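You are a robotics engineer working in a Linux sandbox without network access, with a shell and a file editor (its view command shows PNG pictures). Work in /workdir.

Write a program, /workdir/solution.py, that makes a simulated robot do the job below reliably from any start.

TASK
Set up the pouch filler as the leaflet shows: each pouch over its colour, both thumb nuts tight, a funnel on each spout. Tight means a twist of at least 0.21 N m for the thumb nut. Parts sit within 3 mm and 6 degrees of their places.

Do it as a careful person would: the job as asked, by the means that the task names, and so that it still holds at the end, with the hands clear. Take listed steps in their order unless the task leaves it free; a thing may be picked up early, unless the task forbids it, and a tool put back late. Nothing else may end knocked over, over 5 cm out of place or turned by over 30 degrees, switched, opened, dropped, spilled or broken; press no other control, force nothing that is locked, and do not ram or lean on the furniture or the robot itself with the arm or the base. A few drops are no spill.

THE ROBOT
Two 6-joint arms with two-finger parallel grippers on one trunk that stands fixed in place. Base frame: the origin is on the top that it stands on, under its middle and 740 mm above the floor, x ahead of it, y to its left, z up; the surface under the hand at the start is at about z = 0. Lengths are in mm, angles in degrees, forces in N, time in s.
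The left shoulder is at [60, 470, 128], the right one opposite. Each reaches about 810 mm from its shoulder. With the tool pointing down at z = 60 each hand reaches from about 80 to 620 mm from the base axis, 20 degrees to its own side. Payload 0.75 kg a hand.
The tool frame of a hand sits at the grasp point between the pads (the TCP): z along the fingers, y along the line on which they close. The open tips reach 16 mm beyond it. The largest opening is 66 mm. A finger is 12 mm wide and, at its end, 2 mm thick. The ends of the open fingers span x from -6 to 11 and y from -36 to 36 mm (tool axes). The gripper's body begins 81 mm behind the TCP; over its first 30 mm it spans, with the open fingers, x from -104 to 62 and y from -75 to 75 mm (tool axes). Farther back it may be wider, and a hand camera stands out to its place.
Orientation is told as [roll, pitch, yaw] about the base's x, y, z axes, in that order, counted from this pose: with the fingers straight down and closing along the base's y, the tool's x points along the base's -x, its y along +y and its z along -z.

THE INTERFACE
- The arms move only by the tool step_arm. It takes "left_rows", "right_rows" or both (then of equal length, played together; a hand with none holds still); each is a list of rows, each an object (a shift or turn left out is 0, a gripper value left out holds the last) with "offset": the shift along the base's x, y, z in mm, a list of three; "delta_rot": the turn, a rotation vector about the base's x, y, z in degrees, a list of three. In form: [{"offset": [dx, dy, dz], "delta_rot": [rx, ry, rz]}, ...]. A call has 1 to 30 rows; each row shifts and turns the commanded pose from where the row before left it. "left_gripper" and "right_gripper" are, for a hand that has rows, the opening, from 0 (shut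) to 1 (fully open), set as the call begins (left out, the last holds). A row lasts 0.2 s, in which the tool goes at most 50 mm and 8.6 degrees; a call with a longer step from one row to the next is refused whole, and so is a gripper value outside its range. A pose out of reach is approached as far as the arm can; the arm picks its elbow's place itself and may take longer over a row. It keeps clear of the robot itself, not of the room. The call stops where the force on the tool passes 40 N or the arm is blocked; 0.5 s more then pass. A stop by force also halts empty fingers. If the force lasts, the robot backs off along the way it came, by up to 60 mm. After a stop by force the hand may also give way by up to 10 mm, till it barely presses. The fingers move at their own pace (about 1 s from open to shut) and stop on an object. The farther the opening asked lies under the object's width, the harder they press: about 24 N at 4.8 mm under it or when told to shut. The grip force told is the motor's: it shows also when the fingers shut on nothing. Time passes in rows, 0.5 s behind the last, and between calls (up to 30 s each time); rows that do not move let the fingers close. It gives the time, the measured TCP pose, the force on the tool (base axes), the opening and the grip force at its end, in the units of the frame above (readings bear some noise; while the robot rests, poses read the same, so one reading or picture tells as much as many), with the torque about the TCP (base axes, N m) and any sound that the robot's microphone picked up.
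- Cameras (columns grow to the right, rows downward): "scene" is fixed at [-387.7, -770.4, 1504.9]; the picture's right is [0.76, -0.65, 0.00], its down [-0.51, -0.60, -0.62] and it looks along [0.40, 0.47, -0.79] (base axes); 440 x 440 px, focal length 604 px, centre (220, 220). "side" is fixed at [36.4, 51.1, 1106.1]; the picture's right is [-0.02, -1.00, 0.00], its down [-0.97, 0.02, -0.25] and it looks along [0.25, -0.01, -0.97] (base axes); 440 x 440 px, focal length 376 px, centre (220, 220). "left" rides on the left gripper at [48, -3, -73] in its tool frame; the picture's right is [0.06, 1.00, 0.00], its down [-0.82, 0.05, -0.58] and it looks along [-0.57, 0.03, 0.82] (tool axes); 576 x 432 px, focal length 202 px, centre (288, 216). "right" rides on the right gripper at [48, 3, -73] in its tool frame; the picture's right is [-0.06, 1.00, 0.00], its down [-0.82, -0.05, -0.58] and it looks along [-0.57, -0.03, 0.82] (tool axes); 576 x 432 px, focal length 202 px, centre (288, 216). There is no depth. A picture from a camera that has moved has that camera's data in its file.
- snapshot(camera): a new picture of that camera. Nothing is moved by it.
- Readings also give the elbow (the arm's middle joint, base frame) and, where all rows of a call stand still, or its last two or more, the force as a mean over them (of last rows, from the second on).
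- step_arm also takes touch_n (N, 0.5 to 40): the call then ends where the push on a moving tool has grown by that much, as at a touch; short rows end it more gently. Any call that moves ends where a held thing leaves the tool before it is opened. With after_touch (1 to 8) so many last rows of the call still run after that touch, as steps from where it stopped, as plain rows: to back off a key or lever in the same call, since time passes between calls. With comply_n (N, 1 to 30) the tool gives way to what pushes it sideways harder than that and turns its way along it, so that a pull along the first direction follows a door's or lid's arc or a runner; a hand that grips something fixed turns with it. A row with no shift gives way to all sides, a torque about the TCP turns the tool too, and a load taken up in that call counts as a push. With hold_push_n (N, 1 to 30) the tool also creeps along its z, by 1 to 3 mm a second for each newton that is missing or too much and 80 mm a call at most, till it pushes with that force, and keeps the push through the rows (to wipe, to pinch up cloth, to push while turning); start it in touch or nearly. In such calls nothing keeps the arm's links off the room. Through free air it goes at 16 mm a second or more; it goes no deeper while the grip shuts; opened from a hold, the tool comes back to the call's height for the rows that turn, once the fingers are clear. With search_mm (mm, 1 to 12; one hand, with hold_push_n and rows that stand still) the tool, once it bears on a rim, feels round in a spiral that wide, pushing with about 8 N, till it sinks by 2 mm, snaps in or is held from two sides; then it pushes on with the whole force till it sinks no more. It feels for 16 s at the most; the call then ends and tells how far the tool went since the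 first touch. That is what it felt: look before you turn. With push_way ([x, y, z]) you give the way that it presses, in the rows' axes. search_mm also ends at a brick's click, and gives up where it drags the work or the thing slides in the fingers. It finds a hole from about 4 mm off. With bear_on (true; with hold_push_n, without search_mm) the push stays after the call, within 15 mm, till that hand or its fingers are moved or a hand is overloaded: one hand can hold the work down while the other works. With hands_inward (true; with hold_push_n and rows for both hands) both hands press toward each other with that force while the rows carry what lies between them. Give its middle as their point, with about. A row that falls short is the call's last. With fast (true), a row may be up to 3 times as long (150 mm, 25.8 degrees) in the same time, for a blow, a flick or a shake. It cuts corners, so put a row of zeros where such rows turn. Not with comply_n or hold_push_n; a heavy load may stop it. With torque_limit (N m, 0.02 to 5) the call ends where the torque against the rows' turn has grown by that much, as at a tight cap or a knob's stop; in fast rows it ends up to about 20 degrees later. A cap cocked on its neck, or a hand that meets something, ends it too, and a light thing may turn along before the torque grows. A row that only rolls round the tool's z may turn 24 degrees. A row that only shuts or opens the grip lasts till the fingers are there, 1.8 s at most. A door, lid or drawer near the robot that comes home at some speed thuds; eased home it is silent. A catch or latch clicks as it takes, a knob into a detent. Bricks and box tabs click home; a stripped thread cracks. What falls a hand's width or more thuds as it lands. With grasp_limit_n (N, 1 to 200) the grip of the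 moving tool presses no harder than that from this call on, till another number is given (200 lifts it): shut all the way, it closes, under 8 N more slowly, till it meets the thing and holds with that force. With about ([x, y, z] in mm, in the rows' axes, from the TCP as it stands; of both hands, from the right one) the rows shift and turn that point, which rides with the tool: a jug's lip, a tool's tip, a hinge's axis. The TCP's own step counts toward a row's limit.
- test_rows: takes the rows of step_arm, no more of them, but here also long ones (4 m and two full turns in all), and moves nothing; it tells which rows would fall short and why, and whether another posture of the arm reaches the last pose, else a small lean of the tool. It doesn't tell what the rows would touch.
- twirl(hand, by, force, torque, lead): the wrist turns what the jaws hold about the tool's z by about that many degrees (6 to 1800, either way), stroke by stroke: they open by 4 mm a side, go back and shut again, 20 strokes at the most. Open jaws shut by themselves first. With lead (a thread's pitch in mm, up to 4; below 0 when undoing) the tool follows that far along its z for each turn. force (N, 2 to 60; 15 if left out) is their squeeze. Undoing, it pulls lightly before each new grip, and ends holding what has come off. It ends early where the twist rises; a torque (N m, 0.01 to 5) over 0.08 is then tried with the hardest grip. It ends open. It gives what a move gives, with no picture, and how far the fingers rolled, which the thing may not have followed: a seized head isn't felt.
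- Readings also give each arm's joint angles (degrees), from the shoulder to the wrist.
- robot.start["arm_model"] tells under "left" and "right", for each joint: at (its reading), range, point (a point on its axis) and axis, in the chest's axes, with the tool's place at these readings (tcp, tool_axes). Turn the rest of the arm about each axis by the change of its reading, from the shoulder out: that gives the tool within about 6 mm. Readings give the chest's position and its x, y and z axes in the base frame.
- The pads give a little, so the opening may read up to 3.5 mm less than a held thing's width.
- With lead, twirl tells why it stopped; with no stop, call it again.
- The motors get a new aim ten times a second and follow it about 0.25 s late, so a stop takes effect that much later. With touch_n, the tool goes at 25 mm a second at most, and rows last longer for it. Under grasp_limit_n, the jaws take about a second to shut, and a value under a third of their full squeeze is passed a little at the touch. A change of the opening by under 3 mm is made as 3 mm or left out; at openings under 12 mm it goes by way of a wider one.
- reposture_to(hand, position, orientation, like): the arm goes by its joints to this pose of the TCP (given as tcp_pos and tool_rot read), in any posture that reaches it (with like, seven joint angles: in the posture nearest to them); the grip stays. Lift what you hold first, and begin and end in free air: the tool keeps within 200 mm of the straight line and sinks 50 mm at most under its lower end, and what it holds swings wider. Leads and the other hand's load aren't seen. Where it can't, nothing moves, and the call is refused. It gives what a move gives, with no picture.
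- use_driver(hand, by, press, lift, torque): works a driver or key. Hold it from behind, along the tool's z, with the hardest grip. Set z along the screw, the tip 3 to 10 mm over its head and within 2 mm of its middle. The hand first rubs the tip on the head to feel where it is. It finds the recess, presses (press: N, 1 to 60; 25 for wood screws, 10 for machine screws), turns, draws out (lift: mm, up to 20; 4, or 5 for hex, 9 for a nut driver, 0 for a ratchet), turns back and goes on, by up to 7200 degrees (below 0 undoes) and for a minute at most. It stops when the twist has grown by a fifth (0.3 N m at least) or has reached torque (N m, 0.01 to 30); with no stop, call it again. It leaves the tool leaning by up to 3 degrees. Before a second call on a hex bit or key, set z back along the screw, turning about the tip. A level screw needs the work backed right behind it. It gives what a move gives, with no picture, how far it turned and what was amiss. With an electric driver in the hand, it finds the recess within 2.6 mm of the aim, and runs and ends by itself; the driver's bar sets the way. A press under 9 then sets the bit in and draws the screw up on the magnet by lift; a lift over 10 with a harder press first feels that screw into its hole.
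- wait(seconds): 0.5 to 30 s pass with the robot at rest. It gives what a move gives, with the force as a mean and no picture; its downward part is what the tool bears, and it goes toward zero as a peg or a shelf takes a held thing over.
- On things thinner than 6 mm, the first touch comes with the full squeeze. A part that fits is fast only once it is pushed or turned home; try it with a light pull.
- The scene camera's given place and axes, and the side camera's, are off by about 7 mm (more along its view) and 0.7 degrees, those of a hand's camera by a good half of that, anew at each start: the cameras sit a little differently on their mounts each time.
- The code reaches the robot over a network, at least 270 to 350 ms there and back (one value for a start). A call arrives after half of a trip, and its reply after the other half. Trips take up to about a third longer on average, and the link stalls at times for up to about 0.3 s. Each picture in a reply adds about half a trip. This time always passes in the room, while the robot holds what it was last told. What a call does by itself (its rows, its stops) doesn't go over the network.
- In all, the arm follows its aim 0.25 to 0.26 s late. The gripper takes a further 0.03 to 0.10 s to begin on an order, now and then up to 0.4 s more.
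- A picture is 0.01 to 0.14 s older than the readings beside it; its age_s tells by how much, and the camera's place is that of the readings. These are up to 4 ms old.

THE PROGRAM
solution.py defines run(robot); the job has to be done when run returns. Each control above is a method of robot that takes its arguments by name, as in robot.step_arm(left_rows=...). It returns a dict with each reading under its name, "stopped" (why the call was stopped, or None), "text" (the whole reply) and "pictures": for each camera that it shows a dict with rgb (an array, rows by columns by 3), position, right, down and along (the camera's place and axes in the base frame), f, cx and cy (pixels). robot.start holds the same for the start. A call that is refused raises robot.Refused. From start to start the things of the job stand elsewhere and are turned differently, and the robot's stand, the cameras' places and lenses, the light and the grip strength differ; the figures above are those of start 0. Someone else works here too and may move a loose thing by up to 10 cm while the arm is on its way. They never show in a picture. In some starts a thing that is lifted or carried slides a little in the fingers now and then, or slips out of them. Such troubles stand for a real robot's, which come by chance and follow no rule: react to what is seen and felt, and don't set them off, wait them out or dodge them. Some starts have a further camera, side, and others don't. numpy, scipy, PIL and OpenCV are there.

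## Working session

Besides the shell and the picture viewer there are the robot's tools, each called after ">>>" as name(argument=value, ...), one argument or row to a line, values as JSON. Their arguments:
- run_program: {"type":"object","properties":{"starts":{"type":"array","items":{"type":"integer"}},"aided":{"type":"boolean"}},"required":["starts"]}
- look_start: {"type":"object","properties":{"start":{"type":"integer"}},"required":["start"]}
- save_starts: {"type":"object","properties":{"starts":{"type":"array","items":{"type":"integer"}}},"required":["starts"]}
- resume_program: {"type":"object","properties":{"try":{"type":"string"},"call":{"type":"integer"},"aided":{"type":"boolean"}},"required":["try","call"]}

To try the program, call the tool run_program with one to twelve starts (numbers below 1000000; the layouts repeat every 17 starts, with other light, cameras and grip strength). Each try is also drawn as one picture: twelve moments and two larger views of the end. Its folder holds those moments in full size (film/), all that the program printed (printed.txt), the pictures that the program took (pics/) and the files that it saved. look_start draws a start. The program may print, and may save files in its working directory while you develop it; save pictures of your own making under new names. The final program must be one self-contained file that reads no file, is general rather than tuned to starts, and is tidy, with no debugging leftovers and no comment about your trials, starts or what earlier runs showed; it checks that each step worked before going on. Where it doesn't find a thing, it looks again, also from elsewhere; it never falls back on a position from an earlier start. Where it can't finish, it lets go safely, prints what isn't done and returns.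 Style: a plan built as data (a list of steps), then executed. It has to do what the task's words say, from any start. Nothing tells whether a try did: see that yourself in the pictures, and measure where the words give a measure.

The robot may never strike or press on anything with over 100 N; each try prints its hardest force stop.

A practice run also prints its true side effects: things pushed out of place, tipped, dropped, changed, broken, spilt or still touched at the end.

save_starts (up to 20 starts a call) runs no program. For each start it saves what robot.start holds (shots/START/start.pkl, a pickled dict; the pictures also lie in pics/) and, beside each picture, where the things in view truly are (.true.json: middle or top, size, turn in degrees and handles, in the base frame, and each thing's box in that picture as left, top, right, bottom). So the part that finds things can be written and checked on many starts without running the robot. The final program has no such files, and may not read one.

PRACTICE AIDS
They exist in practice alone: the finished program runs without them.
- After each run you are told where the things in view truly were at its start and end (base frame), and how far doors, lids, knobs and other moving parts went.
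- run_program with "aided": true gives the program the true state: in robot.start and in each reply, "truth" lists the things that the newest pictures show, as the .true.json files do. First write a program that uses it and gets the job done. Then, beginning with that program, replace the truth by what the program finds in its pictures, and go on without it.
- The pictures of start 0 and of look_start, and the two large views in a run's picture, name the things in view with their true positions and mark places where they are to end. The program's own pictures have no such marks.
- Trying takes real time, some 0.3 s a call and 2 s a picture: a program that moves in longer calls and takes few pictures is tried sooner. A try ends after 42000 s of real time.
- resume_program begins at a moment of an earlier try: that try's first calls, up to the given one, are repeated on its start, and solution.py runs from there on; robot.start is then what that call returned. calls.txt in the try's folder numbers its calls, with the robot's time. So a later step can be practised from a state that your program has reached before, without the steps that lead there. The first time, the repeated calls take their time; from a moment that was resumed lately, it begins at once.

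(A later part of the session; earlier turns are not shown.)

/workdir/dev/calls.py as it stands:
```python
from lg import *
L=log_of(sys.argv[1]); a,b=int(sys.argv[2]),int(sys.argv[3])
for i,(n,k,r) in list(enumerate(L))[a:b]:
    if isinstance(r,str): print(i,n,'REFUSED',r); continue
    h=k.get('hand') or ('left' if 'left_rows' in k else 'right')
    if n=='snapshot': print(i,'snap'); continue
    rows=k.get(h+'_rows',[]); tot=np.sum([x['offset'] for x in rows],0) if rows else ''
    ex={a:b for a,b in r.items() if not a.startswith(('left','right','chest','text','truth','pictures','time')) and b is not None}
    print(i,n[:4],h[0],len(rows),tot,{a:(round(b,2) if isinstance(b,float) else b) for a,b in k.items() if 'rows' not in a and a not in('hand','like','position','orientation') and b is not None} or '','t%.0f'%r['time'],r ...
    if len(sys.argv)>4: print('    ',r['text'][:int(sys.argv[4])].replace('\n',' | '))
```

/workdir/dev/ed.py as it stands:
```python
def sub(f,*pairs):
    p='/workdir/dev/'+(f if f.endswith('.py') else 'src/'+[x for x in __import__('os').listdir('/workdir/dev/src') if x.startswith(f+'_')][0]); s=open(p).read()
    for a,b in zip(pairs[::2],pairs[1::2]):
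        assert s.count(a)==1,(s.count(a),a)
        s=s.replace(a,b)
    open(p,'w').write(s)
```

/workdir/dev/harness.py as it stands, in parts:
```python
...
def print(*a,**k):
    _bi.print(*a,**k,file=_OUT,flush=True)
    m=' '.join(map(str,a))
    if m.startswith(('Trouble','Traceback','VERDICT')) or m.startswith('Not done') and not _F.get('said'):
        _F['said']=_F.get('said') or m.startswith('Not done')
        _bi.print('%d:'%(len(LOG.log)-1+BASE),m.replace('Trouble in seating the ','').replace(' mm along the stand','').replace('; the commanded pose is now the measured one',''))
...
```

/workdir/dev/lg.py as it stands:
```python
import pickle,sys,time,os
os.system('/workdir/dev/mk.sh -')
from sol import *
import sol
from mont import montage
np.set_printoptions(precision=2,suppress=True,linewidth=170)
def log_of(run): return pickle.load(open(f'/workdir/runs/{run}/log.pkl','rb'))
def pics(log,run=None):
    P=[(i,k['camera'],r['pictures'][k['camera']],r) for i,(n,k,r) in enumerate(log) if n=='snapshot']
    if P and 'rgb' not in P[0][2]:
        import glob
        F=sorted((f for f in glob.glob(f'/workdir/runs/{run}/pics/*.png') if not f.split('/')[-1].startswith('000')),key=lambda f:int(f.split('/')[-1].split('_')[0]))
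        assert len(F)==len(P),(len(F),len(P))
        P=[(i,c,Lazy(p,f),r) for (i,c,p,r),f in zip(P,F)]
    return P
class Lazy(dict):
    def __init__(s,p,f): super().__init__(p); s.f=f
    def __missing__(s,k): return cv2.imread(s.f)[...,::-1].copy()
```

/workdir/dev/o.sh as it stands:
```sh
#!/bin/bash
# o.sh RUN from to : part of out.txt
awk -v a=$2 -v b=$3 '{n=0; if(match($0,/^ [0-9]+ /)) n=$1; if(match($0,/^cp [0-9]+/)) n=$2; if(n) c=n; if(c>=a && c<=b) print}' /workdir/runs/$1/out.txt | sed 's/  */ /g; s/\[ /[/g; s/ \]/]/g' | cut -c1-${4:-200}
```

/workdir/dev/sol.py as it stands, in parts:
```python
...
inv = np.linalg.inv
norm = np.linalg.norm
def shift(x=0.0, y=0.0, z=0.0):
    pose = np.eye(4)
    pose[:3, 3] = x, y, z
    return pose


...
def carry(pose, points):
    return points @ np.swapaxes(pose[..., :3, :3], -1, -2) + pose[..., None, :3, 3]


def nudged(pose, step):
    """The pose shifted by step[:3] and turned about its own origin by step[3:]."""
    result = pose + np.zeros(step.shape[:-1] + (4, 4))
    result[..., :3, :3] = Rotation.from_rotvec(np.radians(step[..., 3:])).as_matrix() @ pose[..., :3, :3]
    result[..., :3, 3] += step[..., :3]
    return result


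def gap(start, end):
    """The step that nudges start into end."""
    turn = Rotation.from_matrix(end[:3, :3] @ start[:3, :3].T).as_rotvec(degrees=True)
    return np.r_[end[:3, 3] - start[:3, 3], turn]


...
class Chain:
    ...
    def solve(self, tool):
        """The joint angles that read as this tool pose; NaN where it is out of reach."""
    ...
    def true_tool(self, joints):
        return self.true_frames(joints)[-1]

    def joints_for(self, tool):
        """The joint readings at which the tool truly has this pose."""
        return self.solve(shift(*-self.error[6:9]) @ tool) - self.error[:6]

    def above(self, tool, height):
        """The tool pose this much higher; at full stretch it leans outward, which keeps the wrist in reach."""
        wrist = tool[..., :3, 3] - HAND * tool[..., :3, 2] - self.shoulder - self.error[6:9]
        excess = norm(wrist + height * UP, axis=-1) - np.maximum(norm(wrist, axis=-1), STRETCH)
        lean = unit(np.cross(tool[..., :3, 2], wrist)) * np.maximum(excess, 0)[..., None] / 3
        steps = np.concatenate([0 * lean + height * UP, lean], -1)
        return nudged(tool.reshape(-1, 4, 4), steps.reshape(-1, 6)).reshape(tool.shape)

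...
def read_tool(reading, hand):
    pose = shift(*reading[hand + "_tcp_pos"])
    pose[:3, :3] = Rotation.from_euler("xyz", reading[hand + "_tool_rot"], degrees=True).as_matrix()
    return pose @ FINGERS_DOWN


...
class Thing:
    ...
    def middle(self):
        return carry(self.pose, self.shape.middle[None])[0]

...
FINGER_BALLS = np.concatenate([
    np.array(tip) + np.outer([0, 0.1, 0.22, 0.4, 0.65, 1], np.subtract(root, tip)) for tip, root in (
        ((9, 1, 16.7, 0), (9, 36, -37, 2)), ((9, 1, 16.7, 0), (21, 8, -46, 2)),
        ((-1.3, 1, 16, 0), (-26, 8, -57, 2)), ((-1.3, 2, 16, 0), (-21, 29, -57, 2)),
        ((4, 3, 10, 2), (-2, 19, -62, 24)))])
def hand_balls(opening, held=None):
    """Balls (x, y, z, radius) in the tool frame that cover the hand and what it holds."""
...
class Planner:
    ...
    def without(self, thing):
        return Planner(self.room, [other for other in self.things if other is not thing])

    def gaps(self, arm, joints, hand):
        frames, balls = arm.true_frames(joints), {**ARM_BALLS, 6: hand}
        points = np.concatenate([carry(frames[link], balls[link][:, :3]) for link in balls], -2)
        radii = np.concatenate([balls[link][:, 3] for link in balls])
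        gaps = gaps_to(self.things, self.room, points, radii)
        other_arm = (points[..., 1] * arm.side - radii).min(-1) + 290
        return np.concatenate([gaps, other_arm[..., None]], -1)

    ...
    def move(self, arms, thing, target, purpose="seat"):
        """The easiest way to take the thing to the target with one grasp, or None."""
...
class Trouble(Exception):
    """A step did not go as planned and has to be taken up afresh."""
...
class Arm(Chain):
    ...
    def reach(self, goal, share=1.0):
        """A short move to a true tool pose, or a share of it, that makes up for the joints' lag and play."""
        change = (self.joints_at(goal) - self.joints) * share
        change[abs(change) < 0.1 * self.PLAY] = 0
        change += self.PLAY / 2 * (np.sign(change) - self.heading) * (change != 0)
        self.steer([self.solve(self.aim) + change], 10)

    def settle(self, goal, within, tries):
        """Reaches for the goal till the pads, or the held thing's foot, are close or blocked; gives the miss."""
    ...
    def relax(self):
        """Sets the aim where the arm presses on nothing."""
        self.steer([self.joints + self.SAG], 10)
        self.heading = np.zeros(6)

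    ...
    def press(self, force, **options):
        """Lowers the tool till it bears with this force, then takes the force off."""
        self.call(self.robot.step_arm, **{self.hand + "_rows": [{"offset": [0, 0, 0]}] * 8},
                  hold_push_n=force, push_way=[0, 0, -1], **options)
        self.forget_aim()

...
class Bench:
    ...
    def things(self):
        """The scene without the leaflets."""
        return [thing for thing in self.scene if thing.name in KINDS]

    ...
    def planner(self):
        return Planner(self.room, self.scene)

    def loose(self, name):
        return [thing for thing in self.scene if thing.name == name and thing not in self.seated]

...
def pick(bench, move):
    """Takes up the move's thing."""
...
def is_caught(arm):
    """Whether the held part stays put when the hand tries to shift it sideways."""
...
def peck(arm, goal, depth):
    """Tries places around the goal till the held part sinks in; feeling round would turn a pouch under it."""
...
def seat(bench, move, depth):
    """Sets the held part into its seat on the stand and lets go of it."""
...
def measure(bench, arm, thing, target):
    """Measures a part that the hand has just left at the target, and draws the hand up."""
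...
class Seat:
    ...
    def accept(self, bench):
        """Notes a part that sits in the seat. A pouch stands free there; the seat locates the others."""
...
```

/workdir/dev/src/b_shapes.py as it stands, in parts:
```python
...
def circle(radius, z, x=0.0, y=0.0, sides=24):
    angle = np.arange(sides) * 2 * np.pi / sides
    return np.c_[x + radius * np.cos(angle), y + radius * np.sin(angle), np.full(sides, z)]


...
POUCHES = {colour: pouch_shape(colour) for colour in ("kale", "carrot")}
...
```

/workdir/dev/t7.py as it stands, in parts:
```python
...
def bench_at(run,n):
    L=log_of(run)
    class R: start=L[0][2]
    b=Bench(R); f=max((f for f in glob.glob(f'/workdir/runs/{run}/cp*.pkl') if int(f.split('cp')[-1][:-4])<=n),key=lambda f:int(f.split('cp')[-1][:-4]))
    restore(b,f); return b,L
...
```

```bash
cd /workdir/dev; python3 calls.py 028_start92 53 58;  ./o.sh 028_start84 228 1000 230 | grep -v "approach\|gripped\|follow\| pick "
```

```text
53 snap
54 step r 16 [-59.57 -68.19  -1.9 ]  t122 [327.7, -398.6, 303.7] [1.8, 0.6, 0.6] w 65.9 0.1 
55 step l 23 [ 133.91 -303.14 -140.87] {'left_gripper': 0.7} t127 [459.7, 101.2, 159.4] [-4.2, 3.3, -1.1] w 46.0 0.0 
56 step l 6 [ 10.44 -31.75 -80.85] {'left_gripper': 0.7} t129 [470.0, 68.8, 79.2] [1.3, -1.1, 0.8] w 46.0 0.1 
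57 step l 2 [0.72 2.54 1.71]  t131 [468.4, 69.5, 79.2] [-3.1, 3.3, 0.3] w 46.0 0.1 
 232 put_down nut s0.94/14 e[0.2 -1.3 0.7] y0.0 t0.5/1 slip [-1. 0.5 -0.8 -0. -0.3 0.]
 242 put_down nut s0.96/24 e[0.1 -1.6 0.6] y0.0 t0.0/0 slip [-0.8 0.4 -0.9 0.1 -0.2 0.1]
cp 243 STEP rack left 1.9 [105. 263.] [350. 11.] lean 20>20 tilt 0>0
 265 seat stand s0.00/0 e[0. 0. -1.2] y0.1 t0.0/0 rack s0.29/6 e[1.4 0. -0.4] y0.2 t0.3/1 slip [0. 0. 0. 0. 0. 0.]
 268 seat stand s0.00/0 e[0. 0. -1.2] y0.1 t0.0/0 rack s0.71/6 e[1.6 -0.5 -0.1] y-0.0 t0.3/1 slip [0. 0. 0. 0. 0. 0.]
 over [0.2 -0.4 10.] z4 [0.1 -0.6 5.7] press [1.8 -1.1 2.3] end [1.8 -1.1 2.3 -0.6 -0.2 0.3]
 279 measure stand s0.00/0 e[0. 0. -1.2] y0.1 t0.0/0 rack s0.97/30 e[0. -0.1 0.1] y0.1 t0.2/0 slip [0. 0.7 -0.2 0. -0. 0.]
 result [-0. -0.1 0.4 -0.1 0.1 -0.]
cp 280 STEP kale right 1.1 [65. -152.] [347. 94.] lean 30>30 tilt 0>0
 307 seat rack s0.50/11 e[-0. -0. -0.3] y0.1 t0.0/0 kale s0.10/85 e[-1.4 0.6 -0.8] y0.3 t0.4/1 slip [0.2 0.6 0.7 -0.1 0. -0.]
 310 seat rack s0.33/14 e[-0. -0. -0.3] y0.1 t0.0/0 kale s0.11/82 e[-0.8 0.3 -1.1] y0.2 t0.5/0 slip [-0. 0.3 0.6 0.1 0. 0.]
 over [-0.4 -0.4 39.3] z4 [1.7 -1.4 1.6] end [-0.7 -0.6 2.2 -0.4 0. -0.]
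 327 measure stand s0.96/22 e[0. 0. -1.2] y0.1 t0.0/0 kale s0.86/53 e[-1.5 0.6 -1.2] y-1.0 t0.0/0 slip [-0.1 -0.2 0.2 0.1 0.1 -0.1]
 result [-0.4 -0.9 0.2 -0. 0. -1.2]
cp 328 STEP kale right 0.3 [491. -300.] [349. 39.] lean 20>20 tilt 0>0
 348 seat stand s0.80/24 e[0. 0. -1.2] y0.1 t0.0/0 kale s0.07/74 e[-0.2 0.5 -1.8] y0.4 t0.3/0 slip [-0. 1.2 0.4 -0.1 0. 0.1]
 350 seat rack s0.79/18 e[-0. -0. -0.3] y0.1 t0.0/0 kale s0.05/69 e[-0.6 0.2 -2.2] y0.3 t0.3/1 slip [-0.1 1.1 0.9 -0. -0.1 0.1]
 over [-0.7 -0.4 42.9] z4 [-2.1 0.2 6.6] end [0.6 -0.2 1.3 0. -0. -0.2]
 365 measure stand s0.87/31 e[0. 0. -1.2] y0.1 t0.0/0 kale s0.94/32 e[-0.9 0.4 -1.7] y-0.7 t0.0/0 slip [-0.2 0.7 1.1 -0. -0.1 0.]
 result [1.2 0.9 -0.3 -0. -0. 0.1]
cp 366 STEP carrot right 0.1 [236. -284.] [352. -16.] lean 10>10 tilt 0>0
 387 seat stand s0.97/34 e[0. 0. -1.2] y0.1 t0.0/0 carrot s0.03/59 e[0.6 0.4 -0.8] y1.0 t0.3/0 slip [0.2 0.6 0.2 -0. 0.1 0.]
 390 seat rack s0.97/27 e[-0. -0. -0.3] y0.1 t0.0/0 carrot s0.03/59 e[0.5 0.6 -0.4] y0.4 t0.1/0 slip [-0.4 0.3 0.5 0. -0. 0.]
 over [0.8 0.7 40.3] z4 [-0.8 0.5 6.5] end [0.6 -0.1 1.7 -0.1 0. -0.1]
 404 measure stand s0.88/34 e[0. 0. -1.2] y0.1 t0.0/0 carrot s0.79/39 e[-0.1 0.6 -1.5] y0.4 t0.0/0 slip [0. 0.9 0.4 -0. 0. -0.]
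 result [1.8 0. -0.1 0. 0. 0.3]
cp 405 STEP carrot right 0.1 [399. -276.] [354. -73.] lean 10>10 tilt 0>0
 426 seat stand s0.94/35 e[0. 0. -1.2] y0.1 t0.0/0 carrot s0.00/56 e[1.3 -0.3 -0.5] y1.0 t0.3/1 slip [0.4 0.1 -0. 0.1 0.1 0.1]
 429 seat stand s0.96/24 e[0. 0. -1.2] y0.1 t0.0/0 carrot s0.00/57 e[1.3 0.1 -0.2] y0.0 t0.2/1 slip [-0.1 -0. 0.5 0.1 0.1 -0.]
 over [0.1 -0. 38.6] z4 [0.5 -0.5 4.8] end [-0.1 -0.1 2.2 -0.1 0. -0.3]
 444 measure stand s0.85/40 e[0. 0. -1.2] y0.1 t0.0/0 carrot s0.73/34 e[-0.5 1.2 -1.7] y-0.4 t0.0/0 slip [-0.1 0.5 0.2 -0. -0. 0.]
 result [0.3 1.6 -0.3 0. 0. 0.5]
cp 445 STEP bridge right 2.7 [184. -18.] [350. 13.] lean 10>10 tilt 0>0
 469 seat stand s0.00/0 e[0. 0. -1.2] y0.1 t0.0/0 bridge s0.83/90 e[-0.7 1. 0.4] y0.8 t0.2/1 slip [-0.7 0.5 0.6 0. 0.1 -0.]
 471 seat kale s0.22/2 e[-1.5 0.6 -1.2] y-1.0 t0.0/0 bridge s0.84/90 e[-0.2 0.3 0.] y0.9 t0.1/1 slip [-0.6 0.2 1.1 -0. 0.1 -0.]
 over [-0.3 -0. 26.4] z4 [-0.7 0. 4.9] press [-0.5 0. 1.] end [-0.5 0. 1. 0.1 -0.2 0.1]
 485 measure stand s0.86/54 e[0. 0. -1.2] y0.1 t0.0/0 bridge s0.98/95 e[0.1 0.3 -0.1] y0.2 t0.1/0 slip [0. 0.5 0.5 0. 0. 0.1]
 result [1.1 0.3 -0. -0. -0.2 0.]
cp 486 STEP nut left 2.1 [123. -85.] [345. 161.] lean 0>0 tilt 0>0
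 516 seat bridge s0.95/35 e[-1. 0. -0.1] y0.1 t0.0/0 nut s0.88/16 e[-3.1 0.8 1.5] y0.0 t0.4/0 slip [-0.5 0.3 0.6 0.2 -0.4 0.]
 519 seat bridge s0.94/44 e[-1. 0. -0.1] y0.1 t0.0/0 nut s0.94/16 e[-2.6 0.5 0.6] y0.0 t0.1/1 slip [-0.2 0.2 0.3 0.3 -0.4 0.]
 over [0.4 0.2 10.3] z4 [-0.5 0.4 4.2] press [0.5 0.4 1.2] wiggle 0.1 end [0.5 0.3 1.1 0.2 0.1 0.2]
 534 measure bridge s0.89/74 e[-1. 0. -0.1] y0.1 t0.0/0 nut s0.91/27 e[-2. 0.8 1.8] y0.0 t0.6/0 slip [0.1 0. 0.7 0.3 -0.2 -0.]
 result [-0.4 0.8 2.3 -0.3 -0.5 0.2]
cp 535 TIGHTEN left
 twists [0. 0.25 0.27 0.32 0.34] idle 0.05 0.0
 strokes 8
 609 measure stand s0.87/46 e[1. 0. -1.2] y0.1 t0.0/0 nut s0.77/27 e[-2.3 -0.5 1.] y0.0 t0.6/0 slip [-2.1 -0.9 0. 0. -0.5 0.1]
 result [-0.7 -0.4 1.5 0.1 -0.7 -14.4]
cp 610 STEP nut right 4.8 [119. -18.] [356. -139.] lean 0>0 tilt 0>0
 635 seat bridge s0.92/41 e[-1. 0. -0.1] y0.1 t0.0/0 nut s0.71/16 e[0.6 0. 2.3] y0.0 t0.6/1 slip [-1.8 -0.5 0.1 0. -0.4 -0.1]
 637 seat bridge s0.89/46 e[-1. 0. -0.1] y0.1 t0.0/0 nut s0.94/16 e[-0.1 -0.2 1.9] y0.0 t0.7/1 slip [-1.8 -0.3 0.3 0. -0.4 -0.1]
 over [0.3 -1.2 8.7] z4 [-0.6 0.2 6.2] press [-1.6 -0.2 5.] search [-2. -0.7 2.1] wiggle 0.1 end [-2.1 -0.7 2.1 0.1 0.6 0.8]
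 655 measure bridge s0.87/71 e[-1. 0. -0.1] y0.1 t0.0/0 nut s0.90/27 e[0.9 -0.4 1.7] y0.0 t0.5/0 slip [-1.9 -0.1 0.1 0. -0.4 -0.]
 result [-0.6 -0.5 2.2 0.2 -0.5 -0.3]
cp 656 TIGHTEN right
 twists [0. 0.21 0.27 0.24 0.32 0.37] idle 0.04 0.0
 strokes 8
 731 measure stand s0.93/41 e[1. 0. -1.2] y0.1 t0.0/0 nut s0.97/27 e[2. -0.1 2.4] y0.0 t0.2/0 slip [-1. -0.9 1.4 0. -0.1 -0.]
 result [0.4 -0.3 2.9 -0.2 -0.1 -10.7]
cp 732 TIGHTEN right
 twists [0. 0.19 0.35 0.41] idle 0.04 0.0
 strokes 0
 757 measure stand s0.98/63 e[1. 0. -1.2] y0.1 t0.0/0 nut s0.97/27 e[1.7 0.3 1.9] y0.0 t0.2/0 slip [-1.2 -1.3 0.8 0. -0.3 -0.]
 result [0.2 0.2 2.4 -0. -0.3 -5.]
cp 758 STEP funnel left 0.9 [280. 406.] [352. -72.] lean 30>30 tilt 0>0
 779 seat bridge s0.92/22 e[-1. 0. -0.1] y0.1 t0.0/0 funnel s0.87/29 e[-0.2 -0. -1.] y0.0 t0.3/0 slip [-0. 0.3 -1.2 -0.1 -0.1 0.1]
 782 seat bridge s0.95/20 e[-1. 0. -0.1] y0.1 t0.0/0 funnel s0.84/24 e[0.6 0.5 -0.9] y0.0 t0.5/1 slip [-0.1 0.5 -1. -0.1 -0.2 -0.2]
 over [1. -0. 17.2] z4 [0.5 0.2 2.9] press [-0.1 1.1 -0.1] end [-0.1 1.1 -0.1 -0.7 -0.8 -0.4]
 797 measure stand s0.95/18 e[1. 0. -1.2] y0.1 t0.0/0 funnel s0.98/41 e[0.2 0.7 -0.5] y0.0 t0.6/0 slip [-0.2 1. -0.7 -0.2 -0.2 0.1]
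 result [0.2 0.9 0. -0.5 -0.4 -0.]
cp 798 STEP funnel left 0.4 [573. 339.] [351. -17.] lean 20>20 tilt 0>0
 820 seat stand s0.98/45 e[1. 0. -1.2] y0.1 t0.0/0 funnel s0.97/32 e[-1.6 1.2 -0.1] y0.0 t0.7/0 slip [-1.3 0.2 -1. -0. -0.5 -0.]
 822 seat bridge s0.97/31 e[-1. 0. -0.1] y0.1 t0.0/0 funnel s0.95/20 e[-1.2 1.8 0.1] y0.0 t0.2/0 slip [-0.8 0.6 -0.2 -0.1 -0.6 0.1]
 BIAS 279 over [0.1 0.6 14.9] z4 [0.6 -0.9 9.7] peck [3. -0.1 9.7] peck [-2.4 0.4 9.6] peck [1.3 -2.5 9.9] peck [0.6 3.3 4.3] press [0.2 3.9 0.2] end [0.7 0.6 0.2 -1. -0.5 0.2]
 862 measure funnel s0.94/30 e[-0.8 0.6 -0.5] y0.0 t0.0/0 funnel s0.96/22 e[-0.7 0.5 -0.6] y0.0 t0.6/0 slip [-0.8 0.5 -0.2 -0.1 -0.6 0.]
 result [0.5 0.1 -0.1 0.2 -0.6 -0.]
cp 863 STEP funnel left 0.1 [470. 487.] [349. 38.] lean 10>10 tilt 0>0
 888 seat stand s0.95/41 e[1. 0. -1.2] y0.1 t0.0/0 funnel s0.96/27 e[-2. 0.1 -1.] y0.0 t0.5/0 slip [-1. 0.3 -0.9 -0.1 -0.5 -0.]
 891 seat stand s0.97/37 e[1. 0. -1.2] y0.1 t0.0/0 funnel s0.90/20 e[-1.8 1. -0.1] y0.0 t0.2/0 slip [-0.6 0.7 -0.6 -0.1 -0.4 0.]
 BIAS 64 over [0.1 0.2 15.2] z4 [-0.5 -1.5 4.9] press [-0.6 -2.2 -0.4] end [0.9 0.8 -0.4 -0.8 -0.5 -0.3]
 904 measure stand s0.98/43 e[1. 0. -1.2] y0.1 t0.0/0 funnel s0.93/13 e[-1.1 0.7 -0.8] y0.0 t0.3/0 slip [-0.4 0.9 -0.5 -0.1 -0.4 -0.]
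 result [-0. 0.1 -0.3 -0.3 -0.1 0.1]
cp 905 STEP funnel left 0.1 [407. 255.] [347. 95.] lean 10>10 tilt 0>0
 927 seat stand s0.98/41 e[1. 0. -1.2] y0.1 t0.0/0 funnel s0.97/30 e[-2.1 1.1 -0.2] y0.0 t0.7/1 slip [-0.8 0.1 -0.4 -0.1 -0.4 -0.]
 930 seat stand s0.95/38 e[1. 0. -1.2] y0.1 t0.0/0 funnel s0.96/23 e[-1.9 0.7 -0.] y0.0 t0.3/1 slip [-0.3 0.2 -0.5 0.1 -0.4 0.]
 BIAS 226 over [0.6 0. 14.6] z4 [-0.7 -1.3 9.3] peck [3.3 1.1 3.2] press [3. 2.1 -0.3] end [0.7 -0.2 -0.3 -0.8 -0.4 0.3]
 949 measure stand s0.98/43 e[1. 0. -1.2] y0.1 t0.0/0 funnel s0.93/12 e[-2.2 0. -0.7] y0.0 t0.6/0 slip [-0.4 -0.3 -0.3 0.1 -0.4 0.]
 result [0. -0.1 -0.3 0.6 -0.2 -0.]
cp 950 survey carrot [353. -18. 70.] 0.51/75
cp 985 VERDICT r1.0 b2.0 p2.5 f2.1 p3.0 f2.1 p2.1 f3.0 p1.1 f2.1 n0.3 n2.2 cpu 111
```

```bash
cd /workdir/dev; cat > t21.py <<'EOF'
from t7 import *
b,L=bench_at('028_start92',53); arm=b.arms[0]
print([(t.name,t.middle.round()) for t in b.scene if t.name in('funnel','nut')])
A=arm.aim.copy(); hand=hand_balls(66)
for i in range(54,58):
    n,k,r=L[i]
    if 'left_rows' not in k: continue
    for row in k['left_rows']:
        A=nudged(A,np.r_[row['offset'],row['delta_rot']]); q=arm.solve(A)-arm.SAG
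        g=b.planner.gaps(arm,q[None],hand_balls(46 if i>54 else 66))[0]
        j=g.argmin(); print(i,arm.true_tool(q)[:3,3].round(),q.round(),g.min().round(1),(['table','room']+[t.name for t in b.planner.things]+['other'])[j])
b,L=bench_at('028_start84',119); arm=b.arms[0]
t=min(b.loose('nut'),key=lambda t:norm(t.middle[:2]-(348,216))); m=b.planner.move(b.arms,t,t.pose,'relay'); pl=b.planner.without(t)
for z in (55,40,27,15,0):
    g=pl.gaps(m.arm,m.arm.joints_for(m.arm.above(m.pick,z))[None],hand_balls(46))[0]; print(z,g[2:].min().round(1),pl.things[g[2:].argmin()].name, m.cost)
print(m.pick.round(2))
EOF
python3 t21.py
```

```text
[('nut', array([475.,  75.,   9.])), ('nut', array([ 435., -335.,    9.])), ('funnel', array([472., 164.,  27.])), ('funnel', array([452., 440.,  26.])), ('funnel', array([581., 382.,  25.])), ('funnel', array([106., 244.,  28.]))]
55 [334. 402. 301.] [ 15. -13.  90.   0. 103.  13.] 72.7 room
55 [347. 391. 300.] [ 16. -11.  88.   0. 102.   7.] 75.3 room
55 [359. 380. 298.] [ 17.  -8.  85.   1. 102.   2.] 78.4 room
55 [371. 367. 296.] [ 19.  -5.  83.   1. 102.  -3.] 82.2 room
55 [382. 355. 293.] [ 20.  -2.  80.   1. 102.  -8.] 86.7 room
55 [392. 341. 289.] [ 21.   0.  78.   1. 101. -14.] 91.3 room
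55 [403. 328. 285.] [ 23.   3.  75.   1. 101. -19.] 94.1 room
55 [412. 313. 280.] [ 24.   6.  73.   2. 101. -24.] 88.5 leaflet
55 [421. 299. 274.] [ 25.   8.  70.   2. 101. -29.] 75.1 leaflet
55 [429. 284. 268.] [ 27.  11.  68.   2. 100. -35.] 56.2 leaflet
55 [436. 268. 261.] [ 28.  14.  65.   2. 100. -40.] 41.0 leaflet
55 [443. 253. 253.] [ 29.  17.  63.   2. 100. -45.] 43.8 leaflet
55 [449. 237. 245.] [ 30.  19.  60.   2. 100. -50.] 45.7 leaflet
55 [454. 221. 236.] [ 32.  22.  58.   3.  99. -56.] 41.8 leaflet
55 [458. 205. 227.] [ 33.  25.  55.   3.  99. -61.] 43.0 leaflet
55 [461. 189. 217.] [ 34.  27.  53.   3.  99. -66.] 42.6 leaflet
55 [463. 172. 207.] [ 36.  30.  50.   3.  99. -71.] 40.6 leaflet
55 [465. 156. 196.] [ 37.  33.  47.   3.  99. -77.] 40.0 leaflet
55 [465. 140. 184.] [ 38.  36.  45.   4.  98. -82.] 40.1 leaflet
55 [465. 124. 172.] [ 40.  38.  42.   4.  98. -87.] 40.2 stand
55 [464. 108. 160.] [ 41.  41.  40.   4.  98. -92.] 40.2 stand
55 [463. 102. 155.] [ 41.  42.  39.   4.  98. -94.] 42.1 leaflet
55 [463. 102. 155.] [ 41.  42.  39.   4.  98. -94.] 42.1 leaflet
56 [464.  98. 146.] [ 42.  43.  39.   4.  97. -93.] 40.3 leaflet
56 [468.  90. 125.] [ 42.  46.  38.   4.  95. -91.] 40.6 stand
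56 [470.  82. 104.] [ 43.  48.  37.   3.  94. -88.] 35.1 funnel
56 [472.  74.  82.] [ 43.  51.  37.   3.  92. -86.] 35.8 funnel
56 [472.  71.  74.] [ 43.  52.  36.   3.  91. -85.] 37.4 funnel
56 [472.  71.  74.] [ 43.  52.  36.   3.  91. -85.] 37.4 funnel
57 [473.  74.  75.] [ 43.  52.  36.   3.  92. -85.] 36.1 funnel
57 [473.  74.  75.] [ 43.  52.  36.   3.  92. -85.] 36.1 funnel
55 10.1 stand 6.1189104935337895
40 10.1 stand 6.1189104935337895
27 10.1 stand 6.1189104935337895
15 10.1 stand 6.1189104935337895
0 9.3 stand 6.1189104935337895
[[  0.87   0.44  -0.23 347.57]
 [  0.43  -0.9   -0.11 218.01]
 [ -0.26   0.    -0.97  24.77]
 [  0.     0.     0.     1.  ]]
```

```bash
cd /workdir/dev; cat > t21.py <<'EOF'
from t7 import *
b,L=bench_at('028_start84',119); arm=b.arms[0]
t=min(b.loose('nut'),key=lambda t:norm(t.middle[:2]-(348,216))); pl=b.planner.without(t)
post=carry(b.stand.pose,np.array([[150,0,141.],[150,0,119.]])); print(post)
for i in (126,128,129,212,214,215,217,218,220,221):
    n,k,r=L[i]
    if n=='snapshot': continue
    q=arm.solve(read_tool(r,'left')); T=arm.true_tool(q)
    g=pl.gaps(arm,q[None],hand_balls(46))[0]; print(i,T[:3,3].round(1),g[2:].min().round(1),pl.things[g[2:].argmin()].name,'post in tool',carry(inv(T),post).round(), r['left_force'])
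print(L[128][2]['text'][:600])
print(L[128][1])
print(T.round(2))
EOF
python3 t21.py
```

```text
[[344.83 161.09 140.58]
 [344.82 161.1  118.58]]
126 [340.7 219.4  79.2] 10.2 stand post in tool [[ 38.  54. -53.]
 [ 32.  54. -32.]] [-2.1, 2.1, 0.1]
128 [345.7 215.   68. ] 5.7 stand post in tool [[ 38.  52. -64.]
 [ 31.  52. -42.]] [-1.1, 2.6, 3.2]
129 [345.7 214.8  68.1] 5.7 stand post in tool [[ 38.  52. -63.]
 [ 31.  52. -42.]] [-0.4, 0.3, 0.5]
212 [342.4 220.2  77.1] 8.9 stand post in tool [[ 36.  56. -56.]
 [ 31.  56. -35.]] [-2.3, 1.8, -0.2]
214 [343.9 217.3  53.4] 6.6 stand post in tool [[ 41.  53. -79.]
 [ 35.  53. -58.]] [-1.0, 0.6, 1.8]
215 [341.1 220.   51. ] 10.3 stand post in tool [[ 45.  55. -81.]
 [ 39.  55. -59.]] [2.3, -2.8, -0.3]
217 [341.5 219.   38.5] 9.3 stand post in tool [[ 47.  54. -93.]
 [ 41.  54. -72.]] [-0.1, 0.1, 0.2]
218 [341.5 221.6  38. ] 10.1 stand post in tool [[ 47.  56. -94.]
 [ 41.  56. -73.]] [1.3, -0.4, -1.7]
220 [342.2 217.8  30.8] 8.1 stand post in tool [[  49.   53. -100.]
 [  43.   53.  -79.]] [0.2, 0.4, 1.3]
221 [340.9 220.7  24.3] 8.7 stand post in tool [[  51.   56. -106.]
 [  46.   56.  -85.]] [0.1, -0.7, 0.6]
time: 277.1
left_tcp_pos: [344.4, 210.9, 69.8]
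left_tool_rot: [-0.3, 18.0, 156.6]
left_force: [-1.1, 2.6, 3.2]
left_wrist_torque: [-0.34, -0.07, -0.07]
left_gripper_width: 46.1
left_finger_force: 0.1
left_joint angles: [46.0, 3.2, 0.0, 120.1, -11.0, 40.6, -150.0]
left_elbow: [113.0, 414.8, 424.1]
right_tcp_pos: [328.2, -402.9, 305.3]
right_tool_rot: [-0.1, -0.8, 0.0]
right_force: [-0.1, -0.1, -0.8]
right_wrist_torque: [0.04, -0.08, -0.01]
right_gripper_width: 42.8
right_finger_force: 0.1
right_joint angles: [14.2, -14.5, 0.0, 90.7, -0.2, 103.1, 14.1]
right_elbow: [43.0, -473.9, 433.1]
left joi
{'left_rows': [{'offset': [0.18445978386205297, 0.16358787565101807, -2.593876194506521], 'delta_rot': [0.025006035986498962, 0.010204792873541889, 0.04416833072761396]}, {'offset': [0.38049775022210497, 0.4590671836126887, -6.486461807169405], 'delta_rot': [0.05873023479277821, 0.030545316401056267, 0.10595677109371936]}, {'offset': [0.26395603605089946, 0.5303001113061043, -6.486805271772511], 'delta_rot': [0.05316738187578296, 0.03798570594306876, 0.09973305846350623]}, {'offset': [0.14578658780135356, 0.6010849064797412, -6.484351540544878], 'delta_rot': [0.04741300700220964, 0.0457394667156067, 0.09371163224040745]}, {'offset': [0.02602653224550977, 0.6713857128371785, -6.479025173520824], 'delta_rot': [0.04146901249884443, 0.05380690843447821, 0.08790644112603689]}, {'offset': [-0.023470720729619643, 0.28812304391468047, -2.5894607286734015], 'delta_rot': [0.014880736754116585, 0.023851744997090522, 0.03358858994473266]}, {'offset': [0.0, 0.0, 0.0], 'delta_rot': [0.0, 0.0, 0.0]}]}
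[[  0.92  -0.32   0.24 340.88]
 [ -0.3   -0.95  -0.08 220.74]
 [  0.25   0.01  -0.97  24.33]
 [  0.     0.     0.     1.  ]]
```

```bash
cd /workdir/dev; cp -r src /workdir/src_028_backup; cat > e1.py <<'EOF'
from ed import sub
sub('e','''        ((4, 3, 10, 2), (-2, 19, -62, 24)))])
''','''        ((4, 3, 10, 2), (-2, 19, -62, 24)))])
KNUCKLE_BALLS = [(15, 29, -49, 8), (-19, 29, -60, 8)]
''','''    finger = FINGER_BALLS + (0, opening / 2, 0, 0)
''','''    finger = np.r_[FINGER_BALLS, KNUCKLE_BALLS] + (0, opening / 2, 0, 0)
''')
sub('i','''            seat(bench, move, self.depth)
            measure(bench, move.arm, move.thing, move.target)
            if not self.accept(bench) and (self.name not in POUCHES or self.tries > 2):
                raise Trouble("the %s sits off its place" % self.name)
            self.tries += 1
''','''            seat(bench, move, self.depth)
            self.tries += 1
            measure(bench, move.arm, move.thing, move.target)
            if not self.accept(bench) and (self.name not in POUCHES or self.tries > 3):
                raise Trouble("the %s sits off its place" % self.name)
''','''min(1 + 0.13 * self.tries, 1.4)''','''min(0.87 + 0.13 * self.tries, 1.4)''')
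sub('h','''    """Tries places around the goal till the held part sinks in; feeling round would turn a pouch under it."""
    for aside in circle(3, 0, sides=7)[np.arange(7) * 3 % 7]:
        if gap(goal, arm.tool)[Z] < depth - 2.8:
            return
        arm.reach(arm.above(arm.tool, 5))
        arm.settle(arm.above(shift(*aside) @ goal, depth + 4), 1, 4)
        arm.reach(arm.above(shift(*aside) @ goal, depth - 2))
        arm.reach(arm.above(shift(*aside) @ goal, 4))
        print(" peck", gap(goal, arm.tool)[:3].round(1), end="")  #D
''','''    """Tries places around the goal till the held part sinks in; tells whether it did."""
    asides = list(circle(3, 0, sides=7)[np.arange(7) * 3 % 7])
    while gap(goal, arm.tool)[Z] > depth - 2.8:
        if not asides:
            return False
        place = shift(*asides.pop(0)) @ goal
        arm.reach(arm.above(arm.tool, 5))
        arm.settle(arm.above(place, depth + 4), 1, 4)
        arm.reach(arm.above(place, depth - 2))
        arm.reach(arm.above(place, 4))
        print(" peck", gap(goal, arm.tool)[:3].round(1), end="")  #D
    return True
''','''    A pouch is let down without a push, which would shift it in its wide pocket.
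    """
''','''    A pouch is let down without a push, which would shift it in its wide pocket. A funnel
    pecks for its hole, since feeling round for it would turn the pouch below.
    """
    name = arm.held.name
''','''1.2 if arm.held.name in POUCHES else 0.9''','''1.2 if name in POUCHES else 0.9''',
'''    if arm.held.name in POUCHES:
        return not blocked''','''    if name in POUCHES:
        return not blocked''','''    if arm.held.name == "funnel":
        peck(arm, goal, depth)
''','''    if name == "funnel" and not peck(arm, goal, depth):
        return False
''','''    if bearing < 3 and (arm.held.name != "nut" or is_caught(arm)):
        return True
    arm.press(6, search_mm=6)
''','''    if bearing < (2 if name == "rack" else 3) and (name != "nut" or is_caught(arm)):
        return True
    arm.press(6, search_mm=3 if name == "funnel" else 6)
''','''    if arm.held.name == "nut":
        return (height''','''    if name == "nut":
        return (height''','''            return arm.relax()
''','''            arm.relax()
            return
''')
EOF
python3 e1.py; rm e1.py; sed -n 1,94p src/b_shapes.py; cat src/c_vision.py
```

```text
# --------------------------------------------------------------------------- shapes

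def block(length, width, low, high, x=0.0, y=0.0):
    return np.array(list(itertools.product(
        (x - length / 2, x + length / 2), (y - width / 2, y + width / 2), (low, high))))


def circle(radius, z, x=0.0, y=0.0, sides=24):
    angle = np.arange(sides) * 2 * np.pi / sides
    return np.c_[x + radius * np.cos(angle), y + radius * np.sin(angle), np.full(sides, z)]


def lathe(*profile, **where):
    """The corners of a round piece whose profile is given as (radius, z) pairs."""
    return np.concatenate([circle(radius, z, **where) for radius, z in profile])


def rim(radius, z, x, sides):
    """Edge samples of the upper rim of a round hole."""
    out, up = circle(1, 0, sides=sides), np.tile(UP, (sides, 1))
    stretch = np.cross(up, out) * 2 * np.pi * radius / sides
    return np.stack([circle(radius, z, x, sides=sides), stretch, -out, up], 1)


def edge_samples(hull, spacing=5.0):
    """Points on a convex piece's edges, each with its stretch of edge and both face normals."""
    samples = []
    normals = hull.equations[:, :3]
    for face, corners in enumerate(hull.simplices):
        for corner, other in enumerate(hull.neighbors[face]):
            if other > face and normals[face] @ normals[other] < 0.99999:
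                start, end = hull.points[np.delete(corners, corner)]
                count = int(norm(end - start) / spacing) + 1
                step = (end - start) / count
                samples += [(start + step * (k + 0.5), step, normals[face], normals[other])
                            for k in range(count)]
    return np.array(samples)


class Shape:
    """A union of convex pieces, each of one colour, standing on z = 0.

    Only those edges of the pieces that `trusted` picks are looked for in pictures; the real
    outline is within rough of them. rests are the poses in which it may lie about. Turned
    by period about z, it looks the same.
    """

    def __init__(self, *pieces, holes=(), trusted=None, rests=(np.eye(4),), period=180, rough=1.0):
        self.colour, self.rests = pieces[0][0].replace("white", "pale"), rests
        self.period, self.rough = period, rough
        hulls = [ConvexHull(corners) for _, corners in pieces]
        planes = [np.unique(hull.equations.round(5), axis=0) for hull in hulls]
        self.planes = np.concatenate(planes)
        self.firsts = np.cumsum([0] + [len(p) for p in planes[:-1]])
        self.piece_colours = np.array([colour for colour, _ in pieces])
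        self.pieces = [corners for _, corners in pieces]
        self.corners = np.concatenate(self.pieces)
        self.feet = self.corners[self.corners[:, Z] < 1]
        self.middle = (self.corners.min(0) + self.corners.max(0)) / 2
        self.centre = (self.pieces[0].min(0) + self.pieces[0].max(0)) / 2
        self.radius = norm(self.corners - self.middle, axis=1).max()
        self.long = self.radius > 100
        samples = [edge_samples(hull) for hull in hulls]
        skin = np.concatenate([self.corners] + [s[:, 0] for s in samples])
        self.skin = skin[np.unique(skin // 14, axis=0, return_index=True)[1]]
        if trusted:
            samples = [s[trusted(*s[:, 0].T)] for s in samples]
        self.samples = np.concatenate(samples + list(holes))
        counts = [len(s) for s in samples] + [len(h) for h in holes]
        self.colours = np.repeat(list(self.piece_colours) + [self.colour] * len(holes), counts)
        self.in_hole = np.repeat([False] * len(samples) + [True] * len(holes), counts)

    def headings(self, rest, step):
        """The ways, step degrees apart, in which it can be turned about the vertical in this rest."""
        return spin(Z, np.arange(0, 360 if tilt_of(rest) > 1 else self.period or 1, step)) @ rest

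    def distance(self, points):
        """How far the points are outside the shape, at least."""
        heights = points @ self.planes[:, :3].T + self.planes[:, 3]
        return np.maximum.reduceat(heights, self.firsts, axis=-1).min(-1)

    def hides(self, eye, points, margin, colours=None):
        """Which points lie behind the shape, or before a piece of it that has their colour."""
        start = self.planes[:, :3] @ eye + self.planes[:, 3] - margin
        rate = (points - eye) @ self.planes[:, :3].T + 1e-9
        enter = np.maximum.reduceat(np.where(rate < 0, -start / rate, 0), self.firsts, axis=1)
        leave = np.minimum.reduceat(np.where(rate > 0, -start / rate, 99), self.firsts, axis=1)
        counts = enter < 1
        if colours is not None:
            counts |= colours[:, None] == self.piece_colours
        return ((np.maximum(enter, 0) < leave) & counts).any(1)



# ------------------------------------------------------------------------- pictures

def soft(values):
    return 1 / (1 + np.exp(-np.clip(values, -20, 20)))


def log_colours(rgb):
    """Brightness, and hue along magenta-green and along red-blue."""
    image = cv2.GaussianBlur(rgb.astype(np.float32), (0, 0), 0.7)
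    red, green, blue = np.moveaxis(np.log(image + 8), -1, 0)
    return image.mean(2), red + blue - 2 * green, red - blue


def table_tone(pictures):
    """The table's brightness and hues to one camera: the commonest bright, greenish colour."""
    pixels = np.concatenate([np.stack(log_colours(p["rgb"]), -1)[:170:3, ::3].reshape(-1, 3)
                             for p in pictures])
    pixels = pixels[(pixels[:, 0] > 60) & (abs(pixels[:, 2]) < 0.6)]
    near = pixels[:, 1] < np.percentile(pixels[:, 1], 50)
    for _ in range(4):
        tone = np.median(pixels[near], 0)
        near = (abs(pixels[:, 1] - tone[1]) < 0.05) & (abs(pixels[:, 2] - tone[2]) < 0.15)
    return tone


def sample(image, pixels):
    maps = pixels.astype(np.float32)
    return cv2.remap(image, maps[..., 0], maps[..., 1], cv2.INTER_LINEAR,
                     borderMode=cv2.BORDER_REPLICATE)


class View:
    """A hand camera's picture, sorted into colours, and where the camera was."""

    SPREAD = np.array([0.4, 0.4, 0.4, 0.08, 0.08, 0.08])

    def __init__(self, arm, picture, opening):
        self.arm, self.spread = arm, self.SPREAD
        self.joints = arm.solve(read_camera(picture) @ inv(arm.given_mount))
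        self.focal, self.centre = picture["f"], np.array([picture["cx"], picture["cy"]]) - 0.5
        self.size = np.array(picture["rgb"].shape[1::-1])
        self.fingers = [Thing("finger", FINGERS[sign], shift(y=sign * opening / 2), arm)
                        for sign in FINGERS]
        grey, magenta, red = log_colours(picture["rgb"])
        magenta, red = magenta - arm.tone[1], red - arm.tone[2]
        table = soft((0.09 - abs(magenta)) / 0.02) * soft((0.25 - abs(red)) / 0.04)
        lit = (table > 0.8) & (grey > 40)
        light = grey / (np.percentile(grey[lit], 60) if lit.sum() > 3000 else arm.tone[0])
        dark = soft((0.34 - light) / 0.025)
        colours = {"table": table * (1 - dark),
                   "pale": soft((magenta - 0.08) / 0.018) * soft((0.33 - abs(red)) / 0.04) * (1 - dark),
                   "dark": dark * soft((0.5 - abs(red)) / 0.06) * soft((magenta + 0.3) / 0.06),
                   "blue": soft((-red - 0.6) / 0.08), "brass": soft((red - 0.7) / 0.08),
                   "kale": soft((-magenta - 0.24) / 0.05),
                   "carrot": soft((red - 0.62) / 0.07) * soft((magenta + 0.15) / 0.05) * (1 - dark)}
        colours["white"] = colours["pale"] * soft((light - 0.87) / 0.03)
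        colours["lit table"] = table * soft((light - 0.82) / 0.03)
        self.colours = {name: (255 * share).astype(np.uint8) for name, share in colours.items()}
        self.image = np.dstack([picture["rgb"], 128 + np.clip(magenta, -0.5, 0.5) * grey]).astype(np.uint8)
        self.locate(np.zeros(6))

    def locate(self, error):
        """Puts the hand this far from where the readings and the arm's errors put it."""
        self.error, self.frames = error, self.arm.true_frames(self.joints)
        self.tool = nudged(self.frames[-1], error)
        self.camera = self.tool @ self.arm.mount

    def pose_of(self, thing):
        return self.tool @ thing.pose if thing.bearer else thing.pose

    def project(self, points):
        local = (points - self.camera[:3, 3]) @ self.camera[:3, :3]
        depth = local[..., 2]
        return local[..., :2] / np.maximum(depth, 1)[..., None] * self.focal + self.centre, depth

    def open_area(self, things=()):
        """A mask of the picture's part that neither the gripper nor these things cover."""
        mask = np.full(self.size[::-1], 255, np.uint8)
        for thing in [*self.fingers, *things]:
            for piece in thing.shape.pieces:
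                pixels, depth = self.project(carry(self.pose_of(thing), piece))
                if thing.bearer or depth.min() > 10:
                    cv2.fillConvexPoly(mask, cv2.convexHull(pixels.astype(np.int32)), 0)
        mask[-25:] = 0
        return cv2.erode(mask, np.ones((9, 9)))

    def share(self, colour, pixels):
        return sample(self.colours[colour], pixels) / 255

    def outline(self, thing, others):
        """The thing's edge samples that stand out in this picture, and their outward normals."""
        pose, eye, shape = self.pose_of(thing), self.camera[:3, 3], thing.shape
        points, stretch = carry(pose, shape.samples[:, 0]), shape.samples[:, 1] @ pose[:3, :3].T
        faces = np.moveaxis(shape.samples[:, 2:] @ inv(pose[:3, :3]), 1, 0)
        facing = [((eye - points) * face).sum(1) > 0 for face in faces]
        pixels, depth = self.project(points)
        shown = (facing[0] != facing[1]) & (depth > 15)
        shown &= (pixels > 4).all(1) & (pixels < self.size - (5, 25)).all(1)
        index = np.flatnonzero(shown)
        for other in [thing] + [t for t in self.fingers + others if t is not thing]:
            if len(index) and other.bearer in (None, self.arm):
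                back = inv(self.pose_of(other))
                local_eye, local = carry(back, eye[None])[0], carry(back, points[index])
                miss = norm(np.cross(unit(local - local_eye), other.shape.middle - local_eye), axis=1)
                if other is thing:
                    hidden = shape.hides(local_eye, local, -0.05, shape.colours[index])
                    index = index[~hidden | shape.in_hole[index]]
                elif miss.min() < other.shape.radius + 2:
                    index = index[~other.shape.hides(local_eye, local, 1.5, shape.colours[index])]
        points, pixels = points[index], pixels[index]
        along = (self.project(points + stretch[index] / 100)[0] - pixels) * 100
        normals = unit(along[:, ::-1] * (-1, 1))
        outward = faces[0][index] + faces[1][index]
        normals *= np.sign(((self.project(points + outward / 100)[0] - pixels) * normals).sum(1))[:, None]
        return points, pixels, normals, np.minimum(norm(along, axis=1) / 5, 1), shape.colours[index]

    def match(self, thing, others, reach):
        """Looks for the thing's outline within reach pixels of where it is expected."""
        points, pixels, normals, weights, colours = self.outline(thing, others)
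        if not len(points):
            return None
        steps = np.arange(-np.ceil(reach) - 4.5, np.ceil(reach) + 2.6, 0.5)
        lines = pixels[:, None] + steps[:, None] * normals[:, None]
        own = np.zeros(lines.shape[:2])
        for colour in set(colours):
            own[colours == colour] = self.share(colour, lines[colours == colour])
        values = sample(self.image, lines).astype(float)
        slope = np.pad(norm(values[:, 2:] - values[:, :-2], axis=2), ((0, 0), (1, 1)))
        inside = np.maximum.reduce([own[:, :-14], own[:, 4:-10], own[:, 6:-8]])
        border = np.pad(inside * (1 - own[:, 14:]), ((0, 0), (9, 5)))
        best = np.argmax(slope * border * np.exp(-0.5 * (steps / reach)**2), 1).clip(5, len(steps) - 6)
        rows, around = np.arange(len(best)), np.arange(-3, 4)
        peak = slope[rows[:, None], best[:, None] + around]
        peak = np.maximum(peak - peak.max(1, keepdims=True) / 2, 1e-9)
        offsets = steps[best] + (peak @ around) / peak.sum(1) / 2
        found = (border[rows, best] > 0.4) & (slope[rows, best] > 5)
        return Match(points, pixels + normals * offsets[:, None], normals, weights, found, offsets)


Match = namedtuple("Match", "points pixels normals weights found offsets")


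# ---------------------------------------------------------- fitting poses to pictures

def twists(axes, origin):
    """How points move, as (shift at the base origin, turn), under shifts along and turns about axes."""
    turns = np.radians(axes.T)
    return np.block([[axes, np.cross(origin, turns).T], [np.zeros((3, 3)), turns.T]])


def camera_twists(view):
    """The camera's motion under each of its arm's errors."""
    axes = np.radians([f[:3, axis] * sign for f, axis, sign
                       in zip(view.frames, (Z, Y, Y, X, Y, X), view.arm.signs)])
    joints = np.c_[np.cross([f[:3, 3] for f in view.frames[:6]], axes), axes].T
    return np.c_[joints, np.eye(6, 3), twists(view.tool[:3, :3], view.camera[:3, 3])]


def adjust(views, scene, spreads, reaches, fixed=(), arms=(), steady=False, offset=0.0):
    """Moves things, views and arm errors till the outlines lie on the pictures' edges.

    spreads tells how far each free thing may be off, along and about its pivot's axes, and
    the search begins offset spreads away. The fixed things only serve to locate the
    cameras, which steady keeps where they are.
    """
    spreads = {**spreads, **{view: view.spread for view in views if not steady},
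               **{arm: arm.SPREAD for arm in arms}}
    ends = np.cumsum([len(spread) for spread in spreads.values()])
    where = {owner: np.arange(end - len(spreads[owner]), end) for owner, end in zip(spreads, ends)}
    stiffness = np.concatenate(list(spreads.values())).astype(float)**-2
    guesses = {thing: (thing.pivot, thing.pose) for thing in spreads if isinstance(thing, Thing)}

    def place_things():
        for free, (pivot, guess) in guesses.items():
            free.pose = pivot @ nudged(np.eye(4), free.error) @ inv(pivot) @ guess

    for thing in guesses:
        thing.error = offset * spreads[thing]
    place_things()
    for reach in reaches:
        matches = []
        for view in views:
            for thing in [*guesses, *fixed, *(view.fingers if view.arm in arms else ())]:
                match = view.match(thing, scene, reach) if thing.bearer in (None, view.arm) else None
                if match and match.found.any():
                    match = Match(*[column[match.found] for column in match])
                    matches.append((view, thing, carry(inv(view.pose_of(thing)), match.points), match))
        for scale in (reach / 2, reach / 4, reach / 6):
            normal = np.diag(stiffness)
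            slope = stiffness * np.concatenate([owner.error for owner in spreads])
            for view, thing, local, match in matches:
                pose = view.pose_of(thing)
                points = carry(pose, local)
                pixels, depth = view.project(points)
                misses = ((pixels - match.pixels) * match.normals).sum(1)
                pull = np.c_[match.normals * view.focal, -((pixels - view.centre) * match.normals).sum(1)]
                pull = pull @ view.camera[:3, :3].T / depth[:, None]
                parts = {}
                if thing in where:
                    pivot = (view.tool if thing.bearer else np.eye(4)) @ guesses[thing][0]
                    parts[thing] = twists(pivot[:3, :3], pivot[:3, 3] + pivot[:3, :3] @ thing.error[:3])
                if view.arm in where:
                    parts[view.arm] = -camera_twists(view) * (np.arange(15) >= 9 * bool(thing.bearer))
                if view in where and not thing.bearer:
                    parts[view] = -twists(np.eye(3), view.tool[:3, 3])
                if parts:
                    index = np.concatenate([where[owner] for owner in parts])
                    rows = np.c_[pull, np.cross(points, pull)] @ np.hstack(list(parts.values()))
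                    noise = max(scale, 0.4 * thing.shape.rough)
                    weighted = rows.T * match.weights / (noise**2 + misses**2)
                    normal[np.ix_(index, index)] += weighted @ rows
                    slope[index] += weighted @ misses
            step = np.linalg.solve(normal, -slope)
            for owner in spreads:
                owner.error = owner.error + step[where[owner]]
            place_things()
            for view in () if steady else views:
                view.locate(view.error)


def support(views, scene, thing, pixels=1.3):
    """The share of the thing's visible outline that the pictures bear out, and that outline's size."""
    met = seen = 0.0
    for view in views:
        match = view.match(thing, scene, pixels + 0.2 + thing.shape.rough)
        if match:
            near = np.maximum(thing.shape.rough * view.focal / view.project(match.points)[1], pixels)
            met += match.weights[match.found & (abs(match.offsets) < near)].sum()
            seen += match.weights.sum()
    return met / (seen + 1), seen


def refit(views, scene, thing, spread, good=0.7, tries=16):
    """Fits one thing from ever other first guesses till its support is good; gives the best support."""
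    guess, results = thing.pose, []
    for attempt in range(tries):
        thing.pose = guess
        adjust(views, scene, {thing: spread}, (12, 7, 4, 2.5), steady=True,
               offset=RANDOM.uniform(-2, 2, 6) * (attempt > 0))
        share, size = support(views, scene, thing)
        results.append((share - 0.01 * norm(thing.error / spread), size, thing.pose))
        if share > good or size < 5 and not attempt:
            break
    share, size, thing.pose = max(results, key=lambda result: result[0])
    return share, size


def follow(views, scene, thing, spread, enough, gain):
    """Moves a thing that has too little support, if another pose has clearly more; tells whether."""
    before, kept = thing.pose, support(views, scene, thing)[0]
    if kept < enough:
        share, size = refit(views, scene, thing, spread, max(enough, kept + gain) + 0.05)
        if share < kept + gain or size < 8:
            thing.pose = before
        print("   follow %s %.2f>%.2f" % (thing.name, kept, share), thing.error.round(1) if thing.pose is not before else "kept")  #D
    return thing.pose is not before
```

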